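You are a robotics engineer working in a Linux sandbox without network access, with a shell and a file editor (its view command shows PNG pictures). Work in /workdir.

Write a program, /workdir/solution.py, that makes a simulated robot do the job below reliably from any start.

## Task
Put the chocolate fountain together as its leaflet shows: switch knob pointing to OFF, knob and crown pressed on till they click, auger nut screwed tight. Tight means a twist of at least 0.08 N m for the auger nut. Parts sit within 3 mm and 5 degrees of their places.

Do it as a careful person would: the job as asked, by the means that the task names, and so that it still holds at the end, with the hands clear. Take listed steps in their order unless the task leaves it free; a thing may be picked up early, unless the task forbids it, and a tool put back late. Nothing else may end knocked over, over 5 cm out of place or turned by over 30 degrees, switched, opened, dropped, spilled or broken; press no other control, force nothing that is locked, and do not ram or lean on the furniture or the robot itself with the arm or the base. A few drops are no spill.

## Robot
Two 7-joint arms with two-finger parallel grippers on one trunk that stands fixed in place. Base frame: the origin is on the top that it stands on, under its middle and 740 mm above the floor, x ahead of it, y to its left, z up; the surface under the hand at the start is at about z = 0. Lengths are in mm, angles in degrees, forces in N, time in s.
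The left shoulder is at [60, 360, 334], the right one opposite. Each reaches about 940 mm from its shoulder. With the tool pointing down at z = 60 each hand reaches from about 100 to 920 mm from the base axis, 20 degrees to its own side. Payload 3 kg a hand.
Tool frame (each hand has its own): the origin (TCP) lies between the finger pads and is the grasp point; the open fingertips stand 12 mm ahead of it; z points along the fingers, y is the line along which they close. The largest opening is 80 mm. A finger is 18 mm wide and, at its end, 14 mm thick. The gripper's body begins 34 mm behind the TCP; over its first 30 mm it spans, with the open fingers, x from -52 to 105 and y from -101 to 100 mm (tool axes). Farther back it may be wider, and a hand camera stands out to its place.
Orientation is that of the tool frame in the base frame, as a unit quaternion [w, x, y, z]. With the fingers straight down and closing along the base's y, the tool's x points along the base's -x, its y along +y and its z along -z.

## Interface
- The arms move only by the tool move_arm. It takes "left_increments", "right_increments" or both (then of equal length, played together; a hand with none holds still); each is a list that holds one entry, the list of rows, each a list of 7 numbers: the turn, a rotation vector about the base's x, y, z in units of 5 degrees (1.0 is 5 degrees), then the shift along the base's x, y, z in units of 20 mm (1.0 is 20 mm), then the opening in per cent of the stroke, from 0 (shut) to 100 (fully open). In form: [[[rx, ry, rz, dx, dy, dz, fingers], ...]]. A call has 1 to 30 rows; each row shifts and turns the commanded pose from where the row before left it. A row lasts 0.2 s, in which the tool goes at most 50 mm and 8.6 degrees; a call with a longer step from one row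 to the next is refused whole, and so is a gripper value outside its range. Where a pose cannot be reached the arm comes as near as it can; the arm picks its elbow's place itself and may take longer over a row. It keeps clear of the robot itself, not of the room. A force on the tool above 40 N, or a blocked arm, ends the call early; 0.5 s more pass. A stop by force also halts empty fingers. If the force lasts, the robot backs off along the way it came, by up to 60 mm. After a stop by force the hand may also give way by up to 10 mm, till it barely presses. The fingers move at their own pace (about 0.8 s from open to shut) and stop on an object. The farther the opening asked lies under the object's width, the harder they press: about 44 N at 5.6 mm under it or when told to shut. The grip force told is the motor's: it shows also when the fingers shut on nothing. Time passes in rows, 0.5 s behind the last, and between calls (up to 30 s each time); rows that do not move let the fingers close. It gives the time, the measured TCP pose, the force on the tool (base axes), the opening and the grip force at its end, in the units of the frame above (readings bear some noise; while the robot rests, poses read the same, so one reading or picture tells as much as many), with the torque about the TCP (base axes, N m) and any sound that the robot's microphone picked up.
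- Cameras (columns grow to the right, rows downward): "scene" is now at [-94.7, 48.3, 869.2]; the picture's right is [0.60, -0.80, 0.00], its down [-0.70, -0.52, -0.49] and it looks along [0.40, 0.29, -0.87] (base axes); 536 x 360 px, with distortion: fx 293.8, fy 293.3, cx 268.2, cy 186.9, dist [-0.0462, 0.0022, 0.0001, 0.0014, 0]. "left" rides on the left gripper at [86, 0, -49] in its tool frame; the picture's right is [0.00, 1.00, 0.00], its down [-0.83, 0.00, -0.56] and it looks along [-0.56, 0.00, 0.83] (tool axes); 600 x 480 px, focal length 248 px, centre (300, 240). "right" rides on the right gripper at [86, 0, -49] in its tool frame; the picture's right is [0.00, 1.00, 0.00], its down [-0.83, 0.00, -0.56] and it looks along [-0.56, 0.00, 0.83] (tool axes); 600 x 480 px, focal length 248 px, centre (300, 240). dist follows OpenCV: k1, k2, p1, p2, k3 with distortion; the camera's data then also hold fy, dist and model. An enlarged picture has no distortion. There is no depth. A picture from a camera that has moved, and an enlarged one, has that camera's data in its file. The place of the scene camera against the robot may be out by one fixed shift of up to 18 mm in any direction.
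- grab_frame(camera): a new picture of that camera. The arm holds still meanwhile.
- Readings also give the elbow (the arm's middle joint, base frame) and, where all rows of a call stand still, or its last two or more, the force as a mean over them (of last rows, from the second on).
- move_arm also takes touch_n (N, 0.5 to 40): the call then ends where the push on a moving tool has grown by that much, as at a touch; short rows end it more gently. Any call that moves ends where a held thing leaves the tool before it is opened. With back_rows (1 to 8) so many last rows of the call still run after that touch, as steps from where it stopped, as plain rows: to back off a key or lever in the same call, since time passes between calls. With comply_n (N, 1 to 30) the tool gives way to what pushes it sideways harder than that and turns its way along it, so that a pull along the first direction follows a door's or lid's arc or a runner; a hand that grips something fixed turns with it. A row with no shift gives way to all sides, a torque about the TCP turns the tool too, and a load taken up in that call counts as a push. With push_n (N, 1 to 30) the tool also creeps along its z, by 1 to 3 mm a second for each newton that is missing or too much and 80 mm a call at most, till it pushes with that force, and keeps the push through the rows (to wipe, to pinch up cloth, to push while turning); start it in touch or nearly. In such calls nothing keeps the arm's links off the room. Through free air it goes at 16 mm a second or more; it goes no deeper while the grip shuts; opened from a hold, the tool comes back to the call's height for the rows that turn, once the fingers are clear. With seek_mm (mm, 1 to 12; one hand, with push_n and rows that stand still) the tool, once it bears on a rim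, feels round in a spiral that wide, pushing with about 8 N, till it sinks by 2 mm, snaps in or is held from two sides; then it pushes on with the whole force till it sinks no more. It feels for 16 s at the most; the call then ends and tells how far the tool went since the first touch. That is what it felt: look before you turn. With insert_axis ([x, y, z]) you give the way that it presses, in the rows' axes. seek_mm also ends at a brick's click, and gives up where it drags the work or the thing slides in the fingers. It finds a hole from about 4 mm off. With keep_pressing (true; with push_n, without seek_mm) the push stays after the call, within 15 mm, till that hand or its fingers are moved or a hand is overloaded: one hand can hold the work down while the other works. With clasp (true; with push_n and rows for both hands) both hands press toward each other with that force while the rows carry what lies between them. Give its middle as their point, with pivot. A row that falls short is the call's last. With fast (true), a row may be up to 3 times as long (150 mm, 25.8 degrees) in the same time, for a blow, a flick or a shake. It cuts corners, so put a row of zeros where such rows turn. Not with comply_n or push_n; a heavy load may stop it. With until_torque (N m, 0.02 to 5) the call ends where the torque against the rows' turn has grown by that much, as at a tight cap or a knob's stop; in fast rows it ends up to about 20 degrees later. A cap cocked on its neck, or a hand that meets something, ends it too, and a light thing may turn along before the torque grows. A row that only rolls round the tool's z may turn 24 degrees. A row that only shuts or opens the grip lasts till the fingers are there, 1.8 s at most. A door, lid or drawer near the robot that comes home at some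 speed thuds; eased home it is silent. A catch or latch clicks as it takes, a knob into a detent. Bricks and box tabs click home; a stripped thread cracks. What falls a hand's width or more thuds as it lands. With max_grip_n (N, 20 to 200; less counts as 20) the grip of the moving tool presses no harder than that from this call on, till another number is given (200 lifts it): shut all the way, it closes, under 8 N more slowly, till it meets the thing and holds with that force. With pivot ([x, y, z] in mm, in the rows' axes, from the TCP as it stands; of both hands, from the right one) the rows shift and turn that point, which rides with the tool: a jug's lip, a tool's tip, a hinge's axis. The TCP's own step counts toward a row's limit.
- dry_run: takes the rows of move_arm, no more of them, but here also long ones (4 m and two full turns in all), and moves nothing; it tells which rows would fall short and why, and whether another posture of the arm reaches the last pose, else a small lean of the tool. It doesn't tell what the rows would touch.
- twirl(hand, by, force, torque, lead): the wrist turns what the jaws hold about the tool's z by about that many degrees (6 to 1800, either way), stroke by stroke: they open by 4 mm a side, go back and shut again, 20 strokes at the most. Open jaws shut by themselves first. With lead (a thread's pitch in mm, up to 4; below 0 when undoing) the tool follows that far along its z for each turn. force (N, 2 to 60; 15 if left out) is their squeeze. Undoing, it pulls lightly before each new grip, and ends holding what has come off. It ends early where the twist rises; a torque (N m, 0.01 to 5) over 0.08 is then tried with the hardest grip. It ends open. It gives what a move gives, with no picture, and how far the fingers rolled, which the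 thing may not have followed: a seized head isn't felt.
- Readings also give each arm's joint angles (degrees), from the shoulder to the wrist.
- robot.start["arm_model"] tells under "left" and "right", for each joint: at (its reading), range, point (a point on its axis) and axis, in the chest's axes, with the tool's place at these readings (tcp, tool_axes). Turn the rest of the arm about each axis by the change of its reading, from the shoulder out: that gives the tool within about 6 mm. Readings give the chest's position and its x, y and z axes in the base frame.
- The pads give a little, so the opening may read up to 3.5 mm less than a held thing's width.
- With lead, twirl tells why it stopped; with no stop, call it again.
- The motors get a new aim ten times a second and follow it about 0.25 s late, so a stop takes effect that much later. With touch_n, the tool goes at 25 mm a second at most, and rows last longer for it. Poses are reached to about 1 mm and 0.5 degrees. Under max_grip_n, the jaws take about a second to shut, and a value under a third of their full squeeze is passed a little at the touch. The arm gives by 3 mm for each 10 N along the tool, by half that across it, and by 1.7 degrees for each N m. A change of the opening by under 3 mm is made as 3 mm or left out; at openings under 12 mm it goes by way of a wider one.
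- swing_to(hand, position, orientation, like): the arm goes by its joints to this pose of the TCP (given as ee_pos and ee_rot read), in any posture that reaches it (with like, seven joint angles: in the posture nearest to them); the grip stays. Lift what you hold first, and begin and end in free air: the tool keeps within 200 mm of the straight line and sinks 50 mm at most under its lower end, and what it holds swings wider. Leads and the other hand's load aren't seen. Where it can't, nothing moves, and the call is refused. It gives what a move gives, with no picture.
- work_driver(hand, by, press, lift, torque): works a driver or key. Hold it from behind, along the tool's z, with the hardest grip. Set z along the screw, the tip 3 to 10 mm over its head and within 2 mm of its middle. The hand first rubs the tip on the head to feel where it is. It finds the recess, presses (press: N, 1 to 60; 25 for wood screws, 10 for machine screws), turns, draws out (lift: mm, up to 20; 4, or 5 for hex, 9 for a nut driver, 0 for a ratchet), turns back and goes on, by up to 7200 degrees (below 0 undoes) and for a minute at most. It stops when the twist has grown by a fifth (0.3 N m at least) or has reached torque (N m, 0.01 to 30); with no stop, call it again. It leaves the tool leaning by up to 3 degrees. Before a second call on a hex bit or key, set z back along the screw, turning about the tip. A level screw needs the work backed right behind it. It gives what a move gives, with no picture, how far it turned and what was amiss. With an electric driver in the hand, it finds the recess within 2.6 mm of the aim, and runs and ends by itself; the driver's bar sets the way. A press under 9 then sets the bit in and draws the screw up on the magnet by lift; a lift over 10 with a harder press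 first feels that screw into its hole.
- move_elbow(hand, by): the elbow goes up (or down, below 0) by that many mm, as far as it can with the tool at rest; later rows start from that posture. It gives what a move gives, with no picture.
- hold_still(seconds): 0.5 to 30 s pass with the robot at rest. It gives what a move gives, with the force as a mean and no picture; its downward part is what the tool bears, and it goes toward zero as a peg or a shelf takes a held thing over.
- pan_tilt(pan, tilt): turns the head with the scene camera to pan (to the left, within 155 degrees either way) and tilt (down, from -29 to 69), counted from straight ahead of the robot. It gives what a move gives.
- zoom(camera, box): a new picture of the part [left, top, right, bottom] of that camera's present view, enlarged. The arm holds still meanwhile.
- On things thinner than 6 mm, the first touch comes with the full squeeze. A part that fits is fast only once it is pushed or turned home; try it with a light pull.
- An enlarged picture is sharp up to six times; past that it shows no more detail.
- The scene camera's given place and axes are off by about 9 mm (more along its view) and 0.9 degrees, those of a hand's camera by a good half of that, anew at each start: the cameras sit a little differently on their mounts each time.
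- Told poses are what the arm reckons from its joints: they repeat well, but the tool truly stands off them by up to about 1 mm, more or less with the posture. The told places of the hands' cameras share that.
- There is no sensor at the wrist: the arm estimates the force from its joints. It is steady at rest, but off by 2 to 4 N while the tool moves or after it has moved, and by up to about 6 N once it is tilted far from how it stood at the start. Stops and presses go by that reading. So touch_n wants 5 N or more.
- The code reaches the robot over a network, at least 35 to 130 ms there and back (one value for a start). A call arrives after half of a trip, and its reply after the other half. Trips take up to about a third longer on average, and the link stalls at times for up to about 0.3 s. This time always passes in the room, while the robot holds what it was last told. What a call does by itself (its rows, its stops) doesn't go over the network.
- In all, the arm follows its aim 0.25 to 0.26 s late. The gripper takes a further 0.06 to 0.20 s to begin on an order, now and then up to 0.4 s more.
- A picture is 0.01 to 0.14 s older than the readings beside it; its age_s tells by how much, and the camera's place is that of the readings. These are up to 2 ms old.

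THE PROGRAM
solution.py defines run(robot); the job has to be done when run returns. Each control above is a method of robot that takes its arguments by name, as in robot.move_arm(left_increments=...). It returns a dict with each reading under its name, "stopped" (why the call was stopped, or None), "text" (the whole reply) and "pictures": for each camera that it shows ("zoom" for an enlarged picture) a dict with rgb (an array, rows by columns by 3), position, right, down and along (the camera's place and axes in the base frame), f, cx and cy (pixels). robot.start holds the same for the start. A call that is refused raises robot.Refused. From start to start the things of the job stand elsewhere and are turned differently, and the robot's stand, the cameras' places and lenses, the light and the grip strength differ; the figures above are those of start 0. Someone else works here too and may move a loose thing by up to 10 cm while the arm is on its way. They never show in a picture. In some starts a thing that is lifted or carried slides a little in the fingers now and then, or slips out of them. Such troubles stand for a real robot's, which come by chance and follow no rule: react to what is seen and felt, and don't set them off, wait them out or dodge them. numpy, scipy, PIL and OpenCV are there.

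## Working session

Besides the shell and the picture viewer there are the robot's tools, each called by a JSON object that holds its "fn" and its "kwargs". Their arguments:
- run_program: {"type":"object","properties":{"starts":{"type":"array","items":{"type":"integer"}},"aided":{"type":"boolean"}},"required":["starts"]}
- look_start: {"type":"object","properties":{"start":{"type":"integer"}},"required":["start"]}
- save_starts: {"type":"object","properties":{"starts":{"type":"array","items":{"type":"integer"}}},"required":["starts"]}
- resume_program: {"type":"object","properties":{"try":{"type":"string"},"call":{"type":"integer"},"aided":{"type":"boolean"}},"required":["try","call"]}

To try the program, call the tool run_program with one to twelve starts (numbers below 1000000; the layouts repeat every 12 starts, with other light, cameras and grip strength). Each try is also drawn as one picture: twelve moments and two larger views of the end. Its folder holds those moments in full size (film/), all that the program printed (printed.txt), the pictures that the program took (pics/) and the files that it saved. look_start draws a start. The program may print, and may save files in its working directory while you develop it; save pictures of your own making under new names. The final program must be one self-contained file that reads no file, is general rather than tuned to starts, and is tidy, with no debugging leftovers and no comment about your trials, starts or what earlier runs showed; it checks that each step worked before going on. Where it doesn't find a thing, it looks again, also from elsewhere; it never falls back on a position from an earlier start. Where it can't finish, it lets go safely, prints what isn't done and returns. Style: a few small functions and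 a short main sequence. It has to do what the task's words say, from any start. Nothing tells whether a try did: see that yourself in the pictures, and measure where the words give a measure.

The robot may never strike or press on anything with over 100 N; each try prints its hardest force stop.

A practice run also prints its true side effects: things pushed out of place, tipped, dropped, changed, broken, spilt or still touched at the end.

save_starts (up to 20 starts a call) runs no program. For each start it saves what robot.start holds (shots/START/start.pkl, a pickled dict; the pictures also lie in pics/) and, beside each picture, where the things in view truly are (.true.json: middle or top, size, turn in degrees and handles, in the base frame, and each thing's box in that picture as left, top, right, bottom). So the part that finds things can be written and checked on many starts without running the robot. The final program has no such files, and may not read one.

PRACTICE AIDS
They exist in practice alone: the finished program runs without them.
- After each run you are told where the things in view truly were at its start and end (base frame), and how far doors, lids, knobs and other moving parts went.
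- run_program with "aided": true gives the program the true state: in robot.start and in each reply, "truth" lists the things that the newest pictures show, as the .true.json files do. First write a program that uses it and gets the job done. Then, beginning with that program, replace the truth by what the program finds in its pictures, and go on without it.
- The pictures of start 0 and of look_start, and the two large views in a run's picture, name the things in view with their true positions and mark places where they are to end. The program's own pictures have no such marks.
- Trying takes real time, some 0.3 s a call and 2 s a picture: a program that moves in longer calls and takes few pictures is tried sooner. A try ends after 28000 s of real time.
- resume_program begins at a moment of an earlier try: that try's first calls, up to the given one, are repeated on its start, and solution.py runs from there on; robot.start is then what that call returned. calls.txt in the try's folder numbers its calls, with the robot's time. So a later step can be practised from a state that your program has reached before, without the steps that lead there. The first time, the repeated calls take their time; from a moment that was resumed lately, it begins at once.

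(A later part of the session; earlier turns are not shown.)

```bash
cd /workdir && wc -l src/*.py solution.py && cat src/5_job.py
```

```text
    81 src/1_geometry.py
   208 src/2_parts.py
   270 src/3_arm.py
   233 src/4_vision.py
   701 src/5_job.py
  1493 solution.py
  2986 total


# ---------------------------------------------------------------- finding the parts

PARKING = {'left': shift(200, 780, 350) @ pointing_down(60), 'right': shift(400, -260, 400) @ pointing_down(0)}
LOOKOUTS = [shift(325, y, 325) @ pointing_down(0, -20) for y in (270, 480, 720)]
SLIDES = [5, 1.5, 7, 4, 14, 8], [6, 2, 13, 6, 14, 25]      # how far a part may slide in the fingers: a little, a lot
SPOTS = np.array(list(product(np.arange(-20, 490, 4.), np.arange(50, 1000, 4.), [0.])))


class Cell:
    """The robot, where the parts are known to be, and which of them are mounted."""

    def __init__(self, robot):
        self.robot, self.rng = robot, np.random.default_rng(0)
        self.left, self.right = Arm(robot, 'left'), Arm(robot, 'right')
        self.where, self.mounted, self.fastened = {}, list(FIXED), set()
        self.views, self.before = [], []        # the latest survey, and the first one of this step

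    def room(self, ignore=()):
        """For each of the SPOTS, how far it is from the leaflets and the known parts."""
        return np.min([LEAFLETS[0] - SPOTS[:, 0]]
                      + [norm(SPOTS[:, :2] - apply(pose, np.array([[x, y, 0]]))[:, :2], axis=1) - outer
                         for part, pose in self.where.items() if part not in ignore
                         for x, y, _, _, outer, *_ in part.solids], 0)

    def place_base(self, pose):
        self.where.update({part: pose @ shift(*part.seat) for part in FIXED})

    def seat(self, part):
        """Where a part belongs."""
        below = self.where[part.onto] if part.onto in self.mounted else self.where[BASE] @ shift(*part.seat)
        return upright(below, part.seat[2])

    def threaded(self, part):
        """Whether a loose part is somewhere on the way down to its seat."""
        return part.onto is not None and norm((self.where[part] - self.seat(part))[:2, 3]) < 15

    def lowered(self, part):
        """Whether a loose part is on its seat, or so near it that it may be pressed, screwed or tapped home."""
        rise = self.where[part][2, 3] - part.seat[2]
        return self.threaded(part) and abs(rise) < (25 if part in TIERS else part.snug + 2.5)

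    def others(self, part):
        return {other: pose for other, pose in self.where.items() if other is not part}

    def scene(self, arm):
        """Everything that may hide an edge from this arm's camera."""
        return {**self.where, arm.part: arm.pose @ arm.held} if arm.part else self.where


def park(cell, arm):
    if norm((arm.pose - PARKING[arm.side])[:3, 3]) > 5:
        reach(cell, arm, [[PARKING[arm.side]]])


def overlook(cell, arm, point, heading):
    """Bring the hand to a point or above it, as upright as it can, heading that far from straight outward."""
    outward = shift(*point) @ turn(z=np.degrees(np.arctan2(*(point - arm.points[0])[1::-1])))
    ways = list(product((0, 40, 80, 130), (0, 12, 24, 36, 48), (0, -30, 30, -60, 60)))
    chains = [[outward @ shift(z=z) @ turn(y=lean) @ pointing_down(heading + angle)] for z, lean, angle in ways]
    reach(cell, arm, chains, bias=np.abs(ways) @ [2, 3, 2])


def locate(cell, part, z=0.):
    """Find a standing part in the survey pictures; None if they do not show it."""
    spots = SPOTS[cell.room() > 0.6 * part.radius] + [0, 0, z]
    scores = scan(cell.views, part, spots)
    merit = [0.3, 0.7] @ np.sort(scores, 0)[-2:]
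    best = merit.argmax()
    if merit[best] < 0.45:
        return None
    return fit([cell.views[scores[:, best].argmax()]], part, shift(*spots[best]), [4, 4, 0, 0, 0, 180],
               [2, 2, 0, 0, 0], cell.where)[0]


def survey(cell, spread=0.):
    """Look over the table and note what stands on it; `spread` varies the places to look from."""
    arm, views = cell.left, {}
    for index in (0, 1, 2) if arm.pose[1, 3] < 480 else (2, 1, 0):
        aside = shift(*spread * cell.rng.uniform([0, -70, 0], [60, 70, 70]))
        reach(cell, arm, [[aside @ LOOKOUTS[index] @ turn(z=spread * cell.rng.uniform(-25, 25))]])
        views[index] = look(arm)
    known, cell.where, cell.views = cell.where, {}, [views[index] for index in range(3)]
    shown = BASIN if BASIN in cell.mounted else BASE
    pose = locate(cell, shown, shown.seat[2])
    if pose is None or shown in known and norm((pose - known[shown])[:2, 3]) < 15:
        cell.where = {part: known[part] for part in cell.mounted if part in known}
    elif shown is BASE:
        cell.where = {part: pose @ shift(*part.seat) for part in cell.mounted}
    else:
        cell.where = {part: shift(*(pose - known[BASIN])[:2, 3]) @ known[part] for part in cell.mounted}
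    for part in (BASIN, LARGE, MEDIUM, SMALL, TOWER, STAND, CROWN, NUT, KNOB):
        if part not in cell.mounted and (pose := locate(cell, part)) is not None:
            cell.where[part] = pose
    if AUGER not in cell.mounted and STAND in cell.where:
        cell.where[AUGER] = cell.where[STAND] @ shift(z=12)


def newcomers(cell, part):
    """The places where the survey shows the most change since the step began."""
    points = np.concatenate([SPOTS + [0, 0, z] for z in range(12, 230, 8)])
    votes = []
    for old, new in zip(cell.before, cell.views):
        change = norm(np.array([new.tints - old.tints, new.tints]) * [0.35, 1.2, 1.2], axis=3).min(0).clip(0, 0.25)
        change = cv2.GaussianBlur(cv2.erode(change, np.ones((3, 3))), (0, 0), 0.35 * part.size)
        pixels = new.project(points)
        votes.append(sample(change, pixels[:, None])[:, 0] * new.inside(pixels))
    merit = [0.1, 0.6, 0.3] @ np.sort(votes, 0) * (1 - points[:, 2] / 600)
    for _ in range(5):
        best = points[merit.argmax()]
        yield best
        merit[norm(points - best, axis=1) < 1.5 * part.size + 25] = 0


def rummage(cell, arm, part, hints):
    """Look closely, at these poses and wherever something has changed, for a part that may lie any way up."""
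    middle, best, needed = shift(z=part.height / 2), None, 0.62
    for point in [*((pose @ middle)[:3, 3] for pose in hints if pose is not None), *newcomers(cell, part)]:
        views = []
        for heading in -90, 90:
            with suppress(OutOfReach):
                overlook(cell, arm, point + [0, 0, 50 + part.size], heading)
                views.append(look(arm, part, shift(*point) @ inv(middle), part.size))
        if views:
            pose, share = any_way_up(views, part, point, cell.others(part))
            if share > needed:
                best, needed = pose, share
            if share > 0.72:
                break
    cell.where.pop(part, None)
    if best is not None:
        cell.where[part] = upright(best, best[2, 3]) if tilt_of(best) < 3 else best


def find(cell, arm, part):
    """Survey the table for a part; after a mishap, or if it does not show, search on."""
    last = cell.where.get(part)
    arm.fingers(80)
    survey(cell)
    if cell.before and part is not BASE:
        rummage(cell, arm, part, [last, cell.where.get(part)])
    cell.before = cell.before or cell.views
    for _ in range(2):
        if part not in cell.where:
            survey(cell, 1)
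    if part not in cell.where:
        raise Stuck(f'the {part.name} is not to be seen')


def examine(cell, arm, part, ranges, leeway=(2, 2, 1, 0, 0)):
    """Measure a part's pose in an enlarged picture."""
    view = look(arm, part, cell.where[part], max(ranges[:3]) + 2)
    pose, share = fit([view], part, cell.where[part], ranges, leeway, cell.scene(arm))
    if share < 0.6:
        raise Stuck(f'the {part.name} is not where it was expected')
    cell.where[part] = pose
    return view


def calibrate(cell, arm):
    """Find how the camera truly sits on the hand: seen from all sides, the base must come out at one place."""
    start, sightings = cell.where[BASE][:3, 3].copy(), []
    for height, heading in (110, -90), (110, 90), (230, 90), (230, -90):
        overlook(cell, arm, start + [0, 0, height], heading)
        view = examine(cell, arm, BASE, [25, 25, 20, 0, 0, 15], (9, 9, 9, 0, 0))
        sightings.append((view.told, inv(view.camera) @ cell.where[BASE]))

    def scatter(values):
        places = [(told @ nudges(values[:6]) @ local)[:3, 3] - [*values[6:], 0] for told, local in sightings]
        return np.r_[np.ravel(places), values[:3] / 60, values[3:6] / 3]

    result = least_squares(scatter, [0] * 6 + [*start[:2]])
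    if np.abs(result.fun).max() > 2:
        raise Stuck('the base moved while the camera was being calibrated')
    arm.correction = nudges(result.x[:6])
    mean = np.mean([told @ arm.correction @ local for told, local in sightings], 0)
    cell.place_base(shift(*result.x[6:]) @ turn(z=yaw_of(mean)))


# ---------------------------------------------------------------- handling

@dataclass
class Grips:
    holds: np.ndarray       # poses of the tool in the part's frame
    costs: np.ndarray
    width: float            # of the part between the fingers


def approach(part, pose, grip):
    """The tool clear of the part, above it if it stands and else drawn back, and the tool at this grip."""
    tool = pose @ grip
    if tilt_of(pose) < 5 and tilt_of(grip) > 120:
        return [shift(z=part.height - part.grip_z + 37) @ tool, tool]
    return [tool @ shift(z=-45), tool]


def lowest(cell, part, held):
    """The tool's pose with the part on its seat, or as near to it as the auger's tip lets the palm come."""
    tool = cell.seat(part) @ inv(held)
    if AUGER in cell.mounted:
        tool[2, 3] = max(tool[2, 3], cell.where[AUGER][2, 3] + AUGER.height + 2 - PALM)
    return tool


def feeds(cell, part, held):
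    """For each way that the part fits: the tool drawn aside to see the seat, above the seat, and on it."""
    chains = []
    for angle in np.arange(0, 360, part.period or 30):
        above = shift(z=part.travel + 12) @ cell.seat(part) @ turn(z=angle) @ inv(held)
        aside = shift(*-(part.radius + 12) * (part is not BASIN) * above[:2, 0], 25) @ above
        chains.append([aside, above, shift(z=3) @ lowest(cell, part, held @ turn(z=-angle))])
    return chains


def beneath(cell, part):
    return [other for other in cell.mounted if other.seat[:2] == part.seat[:2]]


def ring(part, lean):
    """Grips from all round a standing part, in its frame, with the hand leaning that far from its axis."""
    return [shift(z=part.grip_z) @ pointing_down(heading, -lean) @ shift(z=-lean / 11)
            for heading in range(0, 360, 60 if part is BASIN else 6 if lean > 40 else 15)]


def mounting_grips(cell, arm, part):
    """The grips by which the arm can mount a part, and what each costs."""
    holds, costs = [], []
    for lean in (lean for lean in (0, 8, 19, 31) if lean <= part.lean):
        grips = ring(part, lean)
        groups = [feeds(cell, part, inv(grip)) for grip in (grips if part.period else grips[:1])]
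        holds += grips
        costs += [*np.full(len(grips), 1.5 * lean) + 2 * least_costs(cell, arm, groups, [part, *beneath(cell, part)])]
    return Grips(np.array(holds)[np.isfinite(costs)], np.array(costs)[np.isfinite(costs)], part.width)


def moving_grips(part):
    """The grips by which a standing part may be moved."""
    leans = (0, 8) if part is BASIN else (0, 8, 19, 31, 41, 48, 55)
    holds, costs = zip(*((grip, 1.5 * lean) for lean in leans for grip in ring(part, lean)))
    return Grips(np.array(holds), np.array(costs), part.width)


def rescuing_grips(part, pose, handle):
    """The grips from above on one handle of a part that lies anyhow; best those by which it can be stood up."""
    uphill = np.degrees(np.arctan2(pose[2, 1], pose[2, 0]))
    tools = pose @ handle.holds(uphill + np.arange(0, 360, 18), np.arange(-180, 180, 7.5))
    tools = tools[tools[:, 2, 2] < -0.3]
    tips = np.array(list(product((-9, 9), (-handle.width / 2 - 20, handle.width / 2 + 20), [12])))
    lifts = np.maximum(0, 2 - apply(tools, tips)[..., 2].min(1))
    tools[:, 2, 3] += lifts
    holds, hand = inv(pose) @ tools, np.r_[HAND, finger_balls(handle.width + 12)]
    balls = apply(holds, hand[:, :3])
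    free = (part.distances(np.eye(4), balls).min(2) > hand[:, 3]).all(1) & (lifts < 8)
    heights = np.dstack([balls[..., 2], norm(balls[..., :2], axis=2)]) @ polar(1, part.steady) - hand[:, 3]
    stands = heights[:, :len(HAND)].min(1) > 10
    costs = 1.5 * np.degrees(np.arccos(-holds[:, 2, 2].clip(-1, 1))) + 150 * ~stands + 5 * lifts
    return Grips(holds[free], costs[free], handle.width)


def level_grips(part, pose):
    """Grips with level jaws from all sides: good enough to move a small part, however it comes to sit in them."""
    x, y, z = (pose @ shift(z=part.height / 2))[:3, 3]
    ways = np.array(list(product(range(0, 360, 10), range(-50, 51, 10))))
    tools = [shift(x, y, max(z, 13)) @ pointing_down(*way) @ shift(z=-3) for way in ways]
    return Grips(inv(pose) @ tools, np.abs(ways[:, 1]), np.hypot(2 * part.radius, part.height) - 4)


def hover(cell, arm, part, grips, lift=None):
    """Bring the open hand over a part and, if it stands, look closely; returns the grip that the hand is set for."""
    arm.fingers(grips.width + 12)
    z = cell.where[part][2, 3]
    for turned in (15,) if part is BASE else (180, 15) if part.period else (0,):
        chains = [approach(part, cell.where[part], grip) for grip in grips.holds]
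        if lift is not None:
            chains = [[clear, tool, lift @ tool] for clear, tool in chains]
        grip = grips.holds[reach(cell, arm, chains, [part], grips.costs)]
        if tilt_of(cell.where[part]) > 1 or arm is cell.right:      # its camera is not calibrated
            break
        examine(cell, arm, part, [10, 10, 0, 0, 0, turned])
        cell.where[part][2, 3] = z
    return grip


def grasp(cell, arm, part, grips, lift=None):
    """Grip a part in the best of these ways that leave room for the lift; failing that, draw the hand back."""
    grip = hover(cell, arm, part, grips, lift)
    clear, tool = approach(part, cell.where[part], grip)
    arm.move(clear)
    if arm.move(tool, speed=25, touch_n=7)['stopped']:
        arm.move(arm.aim @ shift(z=-1), speed=10)
    if norm(difference(arm.pose, tool)[0]) < 6:
        arm.fingers(0)
    if not 0.8 < arm.gap < grips.width + 7:
        arm.fingers(grips.width + 12)
        arm.move(clear, speed=40)
        raise Stuck(f'the fingers did not get hold of the {part.name}')
    arm.part, arm.held, arm.clicked = part, inv(arm.aim) @ cell.where[part], False


def way_out(cell, part):
    """The shift that lifts a part free: straight up if that way is clear, and so high that a fallen one can swing."""
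    pose = cell.where[part]
    if cell.threaded(part):
        return shift(z=part.seat[2] + part.travel + 20 - pose[2, 3])
    rise = part.height - part.grip_z + 37 + 1.5 * part.radius * (tilt_of(pose) > 30)
    if BASIN in cell.mounted and norm((pose - cell.where[BASIN])[:2, 3]) < BASIN.radius + part.radius:
< truncated lines 316-365 >
...e, share = max((measured(held, [8, 5, 10, 18, 14, 10]) for held in swings(arm)),
                          key=lambda found: found[1] * min(40, len(view.outline(part, found[0], part.edges, {})[0])))
    if share < 0.66:
        raise Stuck(f'the {part.name} is not to be seen in the fingers')
    arm.held = inv(view.tool) @ pose


def release(cell, arm):
    """Open the fingers and draw them up."""
    part, arm.part = arm.part, None
    cell.where[part] = arm.pose @ arm.held
    arm.fingers(min(80, arm.gap + 13))
    arm.move(approach(part, arm.aim @ arm.held, inv(arm.held))[0], speed=50)


def free_spots(cell, arm, part):
    """Some bare places on the table with room for the part and the hand, the handiest first."""
    bare = np.min([view.off_tint(SPOTS, part.radius + 8, 0, 0, 0, 0).max(1) for view in cell.views], 0) < 0.3
    room = np.minimum(cell.room(), SPOTS[:, 1] - NEIGHBOUR[0] - 100) - part.radius
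    own, builder = (norm(SPOTS[:, :2] - each.points[0, :2], axis=1) for each in (arm, cell.left))
    merit = np.minimum(room, 50) - 0.1 * np.abs(builder - 420) - 0.3 * np.maximum(0, 320 - builder)
    merit -= 0.5 * np.maximum(0, SPOTS[:, 0] - BRINK)
    spots, open_ = [], bare & (room > 10) & (builder > 150 + part.radius) & (own < 820)
    while open_.any() and len(spots) < 12:
        spots.append(SPOTS[open_][merit[open_].argmax()])
        open_ &= norm(SPOTS - spots[-1], axis=1) > 45
    return spots


def set_down(cell, arm, tilts):
    """Put the held part on a free spot where it can be gripped well, at the first of these tilts that will do."""
    part, grip, lying = arm.part, inv(arm.held), tilts[0] > 45
    places = [shift(*spot) @ turn(z=angle) for spot in free_spots(cell, arm, part) for angle in range(0, 360, 30)]
    axis = np.cross(grip[:3, 2], [0, 0, -1])
    tipped = [resting(part, turn(*tilt * axis / (norm(axis) + 1e-9))) for tilt in tilts]
    rest = tipped[0] if lying else np.eye(4)
    later = rescuing_grips(part, rest, part.handles[0]) if lying else mounting_grips(cell, cell.left, part)
    some = np.argsort(later.costs)[::len(later.costs) // 25 + 1]
    groups = [[[tool] for tool in place @ rest @ later.holds[some]] for place in places]
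    costs = least_costs(cell, cell.left, groups, [part], np.tile(later.costs[some], len(places))).clip(0, 800)
    costs = np.repeat(costs.reshape(-1, 12).min(1), 12) if part.period < 360 and not lying else costs
    poses = [shift(z=3) @ place @ pose for pose in tipped for place in places]
    chains = [[shift(z=40) @ pose @ grip, *approach(part, pose, grip)[::-1]] for pose in poses]
    costs = np.add.outer(20 * np.array(tilts), costs + np.arange(len(places)) / 2)
    index = reach(cell, arm, chains, bias=costs.ravel())
    if not arm.move(shift(z=9) @ chains[index][1], speed=25, touch_n=8)['stopped']:
        arm.move(shift(z=-6) @ chains[index][1], speed=8, touch_n=6)
    release(cell, arm)
    cell.where[part] = shift(z=-3) @ poses[index]


def hand_over(cell, giver, taker):
    """Turn the held part's top toward the other hand and let that take it."""
    part, grips = giver.part, moving_grips(giver.part)
    stages = [shift(x, y, 350) @ turn(z=heading) @ turn(y=tilt)
              for x, y, heading, tilt in product((320, 420), (0, 100), (-120, -90, -60), (60, 75, 90, 105))]
    costs = least_costs(cell, taker, [[[tool] for tool in stage @ ring(part, 8)[::2]] for stage in stages])
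    tools = np.array([stage @ turn(z=angle) @ inv(giver.held) for stage in stages for angle in range(0, 360, 20)])
    chains = [[tool, tool @ shift(z=-60)] for tool in tools]
    reach(cell, giver, chains, bias=np.repeat(2 * costs, 18) + 80 * tools[:, 2, 2])
    check_hold(giver)
    cell.where[part] = giver.pose @ giver.held
    try:
        grasp(cell, taker, part, grips)
    finally:
        del cell.where[part]
    giver.part = None
    giver.fingers(giver.gap + 10)
    giver.move(giver.aim @ shift(z=-60), speed=40)
    park(cell, giver)
    check_hold(taker)


def stand(cell, arm):
    """Stand the held part on the table, as upright as the hand can get it, so that it rights itself."""
    tilts = tilt_of(turn(x=180) @ arm.held) - np.array([90, 75, 63, 58, 54, 48, 40, 25, 20])
    set_down(cell, arm, [0, *tilts[(tilts > 0) & (tilts < arm.part.steady)]])


def lay_down(cell, arm):
    """Lower the held part onto a free spot till it touches, however it hangs in the fingers."""
    tools = [shift(*spot[:2], 14) @ pointing_down(heading)
             for spot in free_spots(cell, arm, arm.part) for heading in range(0, 360, 30)]
    chains = [[shift(z=2 * arm.part.size + 20) @ tool] for tool in tools]
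    index = reach(cell, arm, chains, bias=np.arange(len(tools)) / 2)
    arm.move(tools[index], speed=25, touch_n=6)
    release(cell, arm)


def empty_hands(cell):
    """Put down what is held: standing if that can be done, else on its side, by way of the other hand, or anyhow."""
    left, right = cell.left, cell.right
    if left.part:
        with suppress(OutOfReach):
            stand(cell, left)
    if left.part in (AUGER, TOWER) or left.part is NUT and tilt_of(left.held) > 70:     # no room for a second hand
        with suppress(OutOfReach):
            set_down(cell, left, [90, 100])
    if left.part:
        with suppress(Stuck):
            hand_over(cell, left, right)
    if right.part:
        with suppress(OutOfReach):
            stand(cell, right)
    if right.part:
        lay_down(cell, right)
    park(cell, right)
    if left.part:
        lay_down(cell, left)


def fetch(cell, arm, part):
    """Get a part into the hand; one that cannot be gripped fit for mounting is first put down in a better way."""
    grips = mounting_grips(cell, arm, part)
    for _ in range(5):
        with suppress(OutOfReach):
            return pick(cell, arm, part, grips)
        if not pick_anyhow(cell, arm, part):
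            park(cell, arm)
            if not pick_anyhow(cell, cell.right, part):
                break
        empty_hands(cell)
        if part not in cell.where or tilt_of(cell.where[part]) > 1:
            find(cell, arm, part)
    raise OutOfReach(f'the hand cannot get a good grip on the {part.name}')


def make_room(cell, arm):
    """Slide the base outward if it stands too near the arm for an upright hand."""
    start = cell.where[BASE][:3, 3]
    reach_out = norm(SPOTS[:, :2] - arm.points[0, :2], axis=1)
    if norm(start[:2] - arm.points[0, :2]) > 315:
        return
    crowding = 5 * np.maximum(0, 335 - reach_out) + 3 * np.maximum(0, 95 - cell.room(FIXED))
    slide = shift(*SPOTS[np.argmin(norm(SPOTS - start, axis=1) + crowding)] - start)
    grips = moving_grips(BASE)
    grips.costs += least_costs(cell, arm, [[[slide @ tool]] for tool in cell.where[BASE] @ grips.holds], FIXED)
    grasp(cell, arm, BASE, grips)
    arm.move(slide @ arm.aim, speed=25)
    release(cell, arm)
    calibrate(cell, arm)


def hemmed_in(cell, arm, part):
    """Whether the fountain, once built up to this part, would leave the hand no good way to it."""
    toward = (cell.where[part] - cell.where[BASE])[:2, 3]
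    margin, future = shift(*10 * toward / norm(toward)), copy(cell)
    future.where = cell.where | {other: margin @ cell.seat(other) for other in STEPS[:STEPS.index(part)]}
    arm.fingers(part.width + 12)
    return not plan(future, arm, [approach(part, cell.where[part], grip) for grip in moving_grips(part).holds], [part])


def move_aside(cell, arm, part):
    """Stand a part on a free spot."""
    empty_hands(cell)
    find(cell, arm, part)
    fetch(cell, arm, part)
    empty_hands(cell)


# ---------------------------------------------------------------- mounting

def align(arm, pose):
    """Go to a pose, and correct it till the readings put the held part's foot where it should be."""
    for _ in range(4):
        arm.move(pose, pose, speed=30)
        if norm(((arm.pose - pose) @ arm.held)[:2, 3]) < 0.45:
            break


def lower(arm, goal):
    """Go gently down to this pose, feeling for the way in if something is met; tells whether it got there."""
    arm.move(shift(z=-2) @ goal, speed=14, touch_n=12)
    if arm.pose[2, 3] > goal[2, 3]:
        arm.move(arm.aim, arm.aim, push_n=9, seek_mm=2, insert_axis=[0, 0, -1])
        arm.aim = arm.pose
        arm.move(shift(*(arm.pose - goal)[:2, 3], -2) @ goal, speed=14, touch_n=12)
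    return arm.pose[2, 3] < goal[2, 3]


def feed(cell, arm):
    """Line the held part up with its seat and lower it till it is free no more; tells whether it went on."""
    part = arm.part
    check_hold(arm)
    index = reach(cell, arm, feeds(cell, part, arm.held), beneath(cell, part))
    if part is not BASIN:       # which hides its seat
        examine(cell, arm, part.onto, [6, 6, 0, 0, 0, 15 * (part is TOWER)], (2, 2, part.onto.radius > 20, 0, 0))
    arm.move(*[feeds(cell, part, arm.held)[index][1]] * 2, speed=60)
    check_hold(arm)
    if part is NUT and (tilt_of(turn(x=180) @ arm.held) > 3 or norm(arm.held[:2, 3]) > 2.5):
        raise Stuck('the auger nut is askew in the fingers')
    _, above, goal = feeds(cell, part, arm.held)[index]
    align(arm, shift(z=-9) @ above)
    if not (went_on := lower(arm, shift(z=part.snug) @ goal)):
        arm.move(above, speed=30)
    return went_on


def press(arm):
    """Push the held part down till it clicks; tells whether it did."""
    start, rest = arm.aim, arm.force[2]
    while not arm.clicked and arm.force[2] - rest < 33 and arm.aim[2, 3] > start[2, 3] - 20:
        arm.move(shift(z=-1.2) @ arm.aim, speed=6)
    arm.move(shift(z=max(0, arm.force[2] - rest) / 3.3) @ arm.aim, speed=10)
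    return arm.clicked


def screw(arm):
    """Turn the held nut down; tells whether it became tight."""
    arm.move(shift(z=-5) @ arm.aim, speed=4, touch_n=5)
    for _ in range(6):
        reply = arm.read(arm.robot.twirl(hand=arm.side, by=1800, force=20, torque=0.13, lead=1))
        arm.aim = arm.pose
        if reply['stopped']:
            return 'twist' in reply['stopped']
    return False


def point(cell, arm):
    """Turn the held knob on its shaft till it points to OFF, which is away from the basin."""
    knob = arm.aim @ arm.held
    arm.move(knob @ turn(z=-yaw_of(inv(cell.seat(KNOB)) @ knob)) @ inv(arm.held), speed=15)


def fasten(cell, arm):
    """Press or screw the held part home if it needs that, and let go of it."""
    part = arm.part
    if part.snug and part not in cell.fastened and (screw if part is NUT else press)(arm):
        cell.fastened.add(part)
    if part is KNOB:
        point(cell, arm)
    release(cell, arm)
    if part.snug and part not in cell.fastened:
        raise Stuck(f'the {part.name} is not fast')


def tap(cell, arm, part):
    """Free a tier that has jammed on the tower by a touch on the high side of its skirt."""
    high = np.degrees(np.arctan2(*-cell.where[part][1::-1, 2]))
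    rise = cell.where[part][2, 3] - part.seat[2] + 0.8 * part.radius * np.sin(np.radians(tilt_of(cell.where[part])))
    ways = list(product(range(-60, 61, 20), (15, 30, 45), (0, 90, 180, 270)))
    ends = [shift(*cell.seat(part)[:3, 3]) @ turn(z=high + angle) @ shift(0.8 * part.radius, 0, 10) @ turn(y=lean)
            @ pointing_down(heading) @ shift(z=-15) for angle, lean, heading in ways]
    arm.fingers(0)
    index = reach(cell, arm, [[shift(z=rise + 20) @ end, end] for end in ends], [part], np.abs(ways) @ [2, 0, 0])
    start = arm.aim
    arm.move(ends[index], speed=15, touch_n=7)
    arm.move(start, speed=40)


def seated(cell, arm, part):
    """See whether the part sits on its seat."""
    seat = cell.seat(part)
    cell.where[part] = seat @ turn(z=yaw_of(cell.where[part]) - yaw_of(seat))
    ranges = [4, 4, 25, 12, 12, 0] if part in TIERS else [3, 3, 6, 0, 0, 10]
    examine(cell, arm, part, ranges, (2, 2, 3, 0, 0) if part in cell.fastened else (2, 2, 3, 1, 1))
    offset, spin = difference(seat, cell.where[part])
    return norm(offset) < 2.7 and tilt_of(cell.where[part]) < 3 and (part is not KNOB or abs(spin[2]) < 4)


def verify(cell, arm, part):
    """Note the part as mounted once it is seen on its seat, if need be from other sides."""
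    for heading in (None, 90, -90, 60, -60):
        if heading:
            arm.fingers(80)
            overlook(cell, arm, cell.seat(part)[:3, 3] + [0, 0, part.height + part.travel], heading)
        with suppress(Stuck):
            if seated(cell, arm, part):
                cell.where[part] = upright(cell.where[part], part.seat[2])
                return cell.mounted.append(part)
            if part in TIERS and heading:
                tap(cell, arm, part)
    raise Stuck(f'the {part.name} does not sit right')


def install(cell, arm, part):
    """Mount a part, going on from wherever it is; what is on its seat already is never pulled off."""
    empty_hands(cell)
    if part in cell.fastened:
        cell.where[part] = cell.seat(part)
    else:
        find(cell, arm, part)
    if not cell.lowered(part):
        if part is BASIN:
            hover(cell, arm, BASE, moving_grips(BASE))
            cell.place_base(cell.where[BASE])
        fetch(cell, arm, part)
        if not any(feed(cell, arm) for _ in range(3)):
            raise Stuck(f'the {part.name} does not go on')
    elif part.snug:
        grasp(cell, arm, part, mounting_grips(cell, arm, part))
    if arm.part:
        fasten(cell, arm)
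    verify(cell, arm, part)


def prepare(cell, arm, part):
    find(cell, arm, part)
    calibrate(cell, arm)
    make_room(cell, arm)


def persist(cell, step, part):
    """Do a step; after a mishap, get the hand clear and try again."""
    arm, cell.before = cell.left, []
    for tries_left in reversed(range(6)):
        try:
            return step(cell, arm, part)
        except (Stuck, cell.robot.Refused) as trouble:
            print(f'Trouble: {trouble}.')
            if not tries_left:
                raise
        if not arm.part:
            arm.fingers(max(arm.opening, min(80, arm.gap + 13)))
        arm.move(shift(z=30) @ arm.aim, speed=50)


def keep_in_reach(cell):
    """Before the basin is on, move aside the parts that it would hem in."""
    for part in STEPS[2:]:
        if BASIN not in cell.mounted and part in cell.where and hemmed_in(cell, cell.left, part):
            with suppress(Stuck):
                persist(cell, move_aside, part)


def withdraw(cell):
    """Put down whatever is still held and get the hands clear."""
    for arm in cell.right, cell.left:
        with suppress(Stuck, cell.robot.Refused):
            if arm.part:
                lay_down(cell, arm)
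            park(cell, arm)


def run(robot):
    cell = Cell(robot)
    try:
        park(cell, cell.right)
        persist(cell, prepare, BASE)
        for part in STEPS:
            keep_in_reach(cell)
            persist(cell, install, part)
    except (Stuck, robot.Refused):
        print('Not done:', ', '.join(part.name for part in STEPS if part not in cell.mounted))
    withdraw(cell)
```

```bash
cd /workdir && cat dev/t59.py dev/t58.py; ls dev; ls
```

```text
# planner-only walk through the job on made-up layouts: python3 t59.py SEED0 N
from mock import *
from prog import *
import prog, os
import importlib.util
names = {'base': 'fountain base', 'basin': 'steel basin'}
def tp(T, part):
    t = T[names.get(part.name, part.name)]; x, y, z = t['centre']
    if part is BASE: return shift(x, y) @ turn(z=t['yaw'] - 90) @ shift(-27.5)
    return shift(x, y, t['foot_top_z'][0]) @ turn(z=t['yaw'] - 90) @ shift(9. * (part is TOWER))
def full_truth(k):
    T = truth(k)
    m = pickle.load(open('/workdir/runs/' + {0: '009_start0'}.get(k, f'010_start{k + 12}') + '/meta.pkl', 'rb'))
    m = m['meta'] if isinstance(m, dict) else m
    for e in m[:3]:
        t = e.get('truth') or []
        for thing in (t['things'] if isinstance(t, dict) else t): T.setdefault(thing['name'], thing)
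    return T
ALL = [full_truth(k) for k in range(12)]
prog.examine = lambda *a, **k: None
prog.check_hold = lambda *a: None
prog.calibrate = lambda cell, arm: cell.place_base(cell.where[BASE])
def fingers(s, o, **k):
    s.gap = s.opening - 13 if o == 0 else o; s.opening = o
Arm.fingers = fingers
_reach = prog.reach
LOG = []
def reach(cell, arm, options, *a, **k):
    i = _reach(cell, arm, options, *a, **k); LOG.append(f'{arm.side[0] * (arm.side == "right")}{180 - tilt_of(arm.pose):.0f}'); return i
prog.reach = reach
def find(cell, arm, part):
    arm.opening = 80; _reach(cell, arm, [[LOOKOUTS[1]]])
    if tilt_of(cell.where[part]) <= part.steady + 1: cell.where[part] = upright(cell.where[part], cell.where[part][2, 3] * (part is AUGER))
prog.find = find
class Bare:
    def off_tint(s, spots, radius, *a):
        return np.where((spots[:, 0] > 20 + radius) & (spots[:, 1] < 920 - radius) & (norm(spots[:, :2] - [255, 100], axis=1) > radius + 50), 0., 1.)[:, None]
def discs(part, pose):
    if part is BASE: return [(pose[:2, 3], 75), ((pose @ shift(88))[:2, 3], 44)]
    return [(pose[:2, 3], 28 if part is AUGER else part.radius)]
def fits(where, part, pose, gap):
    for p, r in discs(part, pose):
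        if p[0] + r > 486 - 6 or norm(p - [60, 360]) - r < 100 or norm(p - [255, 100]) - r < 50 or p[1] - r < 110: return False
        for o, op in where.items():
            if o is not part and any(norm(p - q) < r + s + gap for q, s in discs(o, op)): return False
    return True
def layout(seed):
    rng = np.random.default_rng(seed); where = {}
    for part in (BASE, BASIN, LARGE, MEDIUM, SMALL, TOWER, AUGER, CROWN, KNOB, NUT):
        for _ in range(300):
            pose = shift(*rng.normal(0, 2 if part is BASIN else 12, 2)) @ tp(ALL[rng.integers(12)], part) @ turn(z=rng.normal(0, 2 if part is BASE else 20))
            if fits(where, part, pose, 8): break
        where[part] = pose
    moved = ''
    if rng.uniform() < 0.8:
        part = [BASE, BASE, BASE, *STEPS][rng.integers(12)]
        for _ in range(50):
            pose = shift(*polar(rng.uniform(30, 100), rng.uniform(0, 360))) @ where[part]
            if fits(where, part, pose, 10): where[part] = pose; moved = f'moved {part.name} to {pose[:2, 3].round()}'; break
    return where, moved
def setup(seed):
    r = Mock(0); r.verbose = False; r.state['stopped'] = None; c = Cell(r); c.views = [Bare()]
    c.where, moved = layout(seed); c.place_base(c.where[BASE]); c.where[STAND] = c.where[AUGER] @ shift(z=-12)
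    park(c, c.right); _reach(c, c.left, [[LOOKOUTS[0]]])
    return c, moved
if __name__ == '__main__':
  for seed in range(int(sys.argv[1]), int(sys.argv[1]) + int(sys.argv[2])):
    c, moved = setup(seed); arm = c.left; t0 = time.time(); out = []; b0 = c.where[BASE][:2, 3].copy()
    try:
        part = BASE; make_room(c, arm)
        for part in STEPS:
            for other in STEPS[2:]:
                if BASIN not in c.mounted and hemmed_in(c, arm, other):
                    out.append(f'aside {other.name} {c.where[other][:2, 3].round()}')
                    try: move_aside(c, arm, other)
                    except Stuck as e: out.append('ASIDEFAIL')
            LOG.clear(); at = c.where[part][:2, 3].round()
            find(c, arm, part); fetch(c, arm, part); feed(c, arm); release(c, arm)
            c.where[part] = c.seat(part); c.mounted.append(part)
            if any('r' in l for l in LOG): out.append('right ' + part.name)
        res = 'OK'
    except Stuck as e:
        res = f'FAIL {part.name} {at if part is not BASE else ""}: {e} {LOG}'
    print(seed, res, 'base', b0.round(), c.where[BASE][:2, 3].round(), moved, out, f'{time.time() - t0:.0f}s', flush=True)
from t31 import *
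NAMES=['leaf','neigh','table','trunk']+[f'ped{i}' for i in range(6)]
r,c=restore('/workdir/runs/060_start150/ck_crown_done.pkl',6); r.verbose=False; r.state['stopped']=None; arm=c.left; part=NUT
pose=c.where[part]; print(pose[:3,3], c.where[BASE][:3,3])
names=NAMES+[p.name for p in c.where if p is not part]+['own','other']
for g in [moving_grips(part)]+[rescuing_grips(part,pose,h) for h in part.handles]+[level_grips(part,pose)]:
    arm.opening=g.width+12
    if not len(g.holds): print('   no holds'); continue
    tools=pose@g.holds
    q,ok0=arm.solve(tools,arm.guess(tools),25); ok=ok0&(np.abs(q[:,[2,4]])<[30,70]).all(1)
    gaps=clearance(c,arm,q,[part])[0]; m=np.where(ok0,gaps.min(1),-99); b=np.argsort(-m)[:6]
    print('   w',g.width,'holds',len(tools),'ik',ok0.sum(),ok.sum(),'clear',(m>2).sum(),'with approach',len(plan(c,arm,[approach(part,pose,h) for h in g.holds],[part])))
    for i in b: print('      ',round(float(m[i]),1),names[gaps[i].argmin()],'lean',round(180-tilt_of(tools[i])),'dir',np.degrees(np.arctan2(*-tools[i][1::-1,2])).round(),q[i].round(), sorted(zip(gaps[i].round().tolist(),names))[:3])
base.py
bench.py
bench2.py
bench3.py
bench4.py
build.sh
cases.pkl
ck.txt
dbg.py
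dims.py
dims2.py
e1.py
e2.py
e3.py
e4.py
e5.py
e6.py
ed.py
g1.py
g2.py
geo.py
kin.py
log.sh
mock.py
mont.py
off.py
pinch.pkl
prog.py
rec.py
rec.sh
ref.pkl
refit.py
resume.txt
show.py
src_040
src_041
src_042
src_048
src_049
src_052
src_058
src_swing_backup
t1.py
t10.py
t11.py
t12.py
t13.py
t14.py
t15.py
t2.py
t20.py
t21.py
t22.py
t23.py
t24.py
t25.py
t26.py
t27.py
t28.py
t3.py
t30.py
t31.py
t32.py
t33.py
t34.py
t35.py
t36.py
t37.py
t38.py
t39.py
t4.py
t40.py
t41.py
t42.py
t43.py
t44.py
t45.py
t46.py
t47.py
t5.py
t50.py
t51.py
t52.py
t53.py
t54.py
t55.py
t56.py
t57.py
t58.py
t59.py
t6.py
t7.py
t8.py
t9.py
trial.py
vstat.py
x1.py
x10.py
x11.py
x12.py
x13.py
x14.py
x15.py
x2.py
x3.py
x4.py
x5.py
x6.py
x7.py
x8.py
x9.py
dev
pics
runs
shots
solution.py
src
start0
v
```

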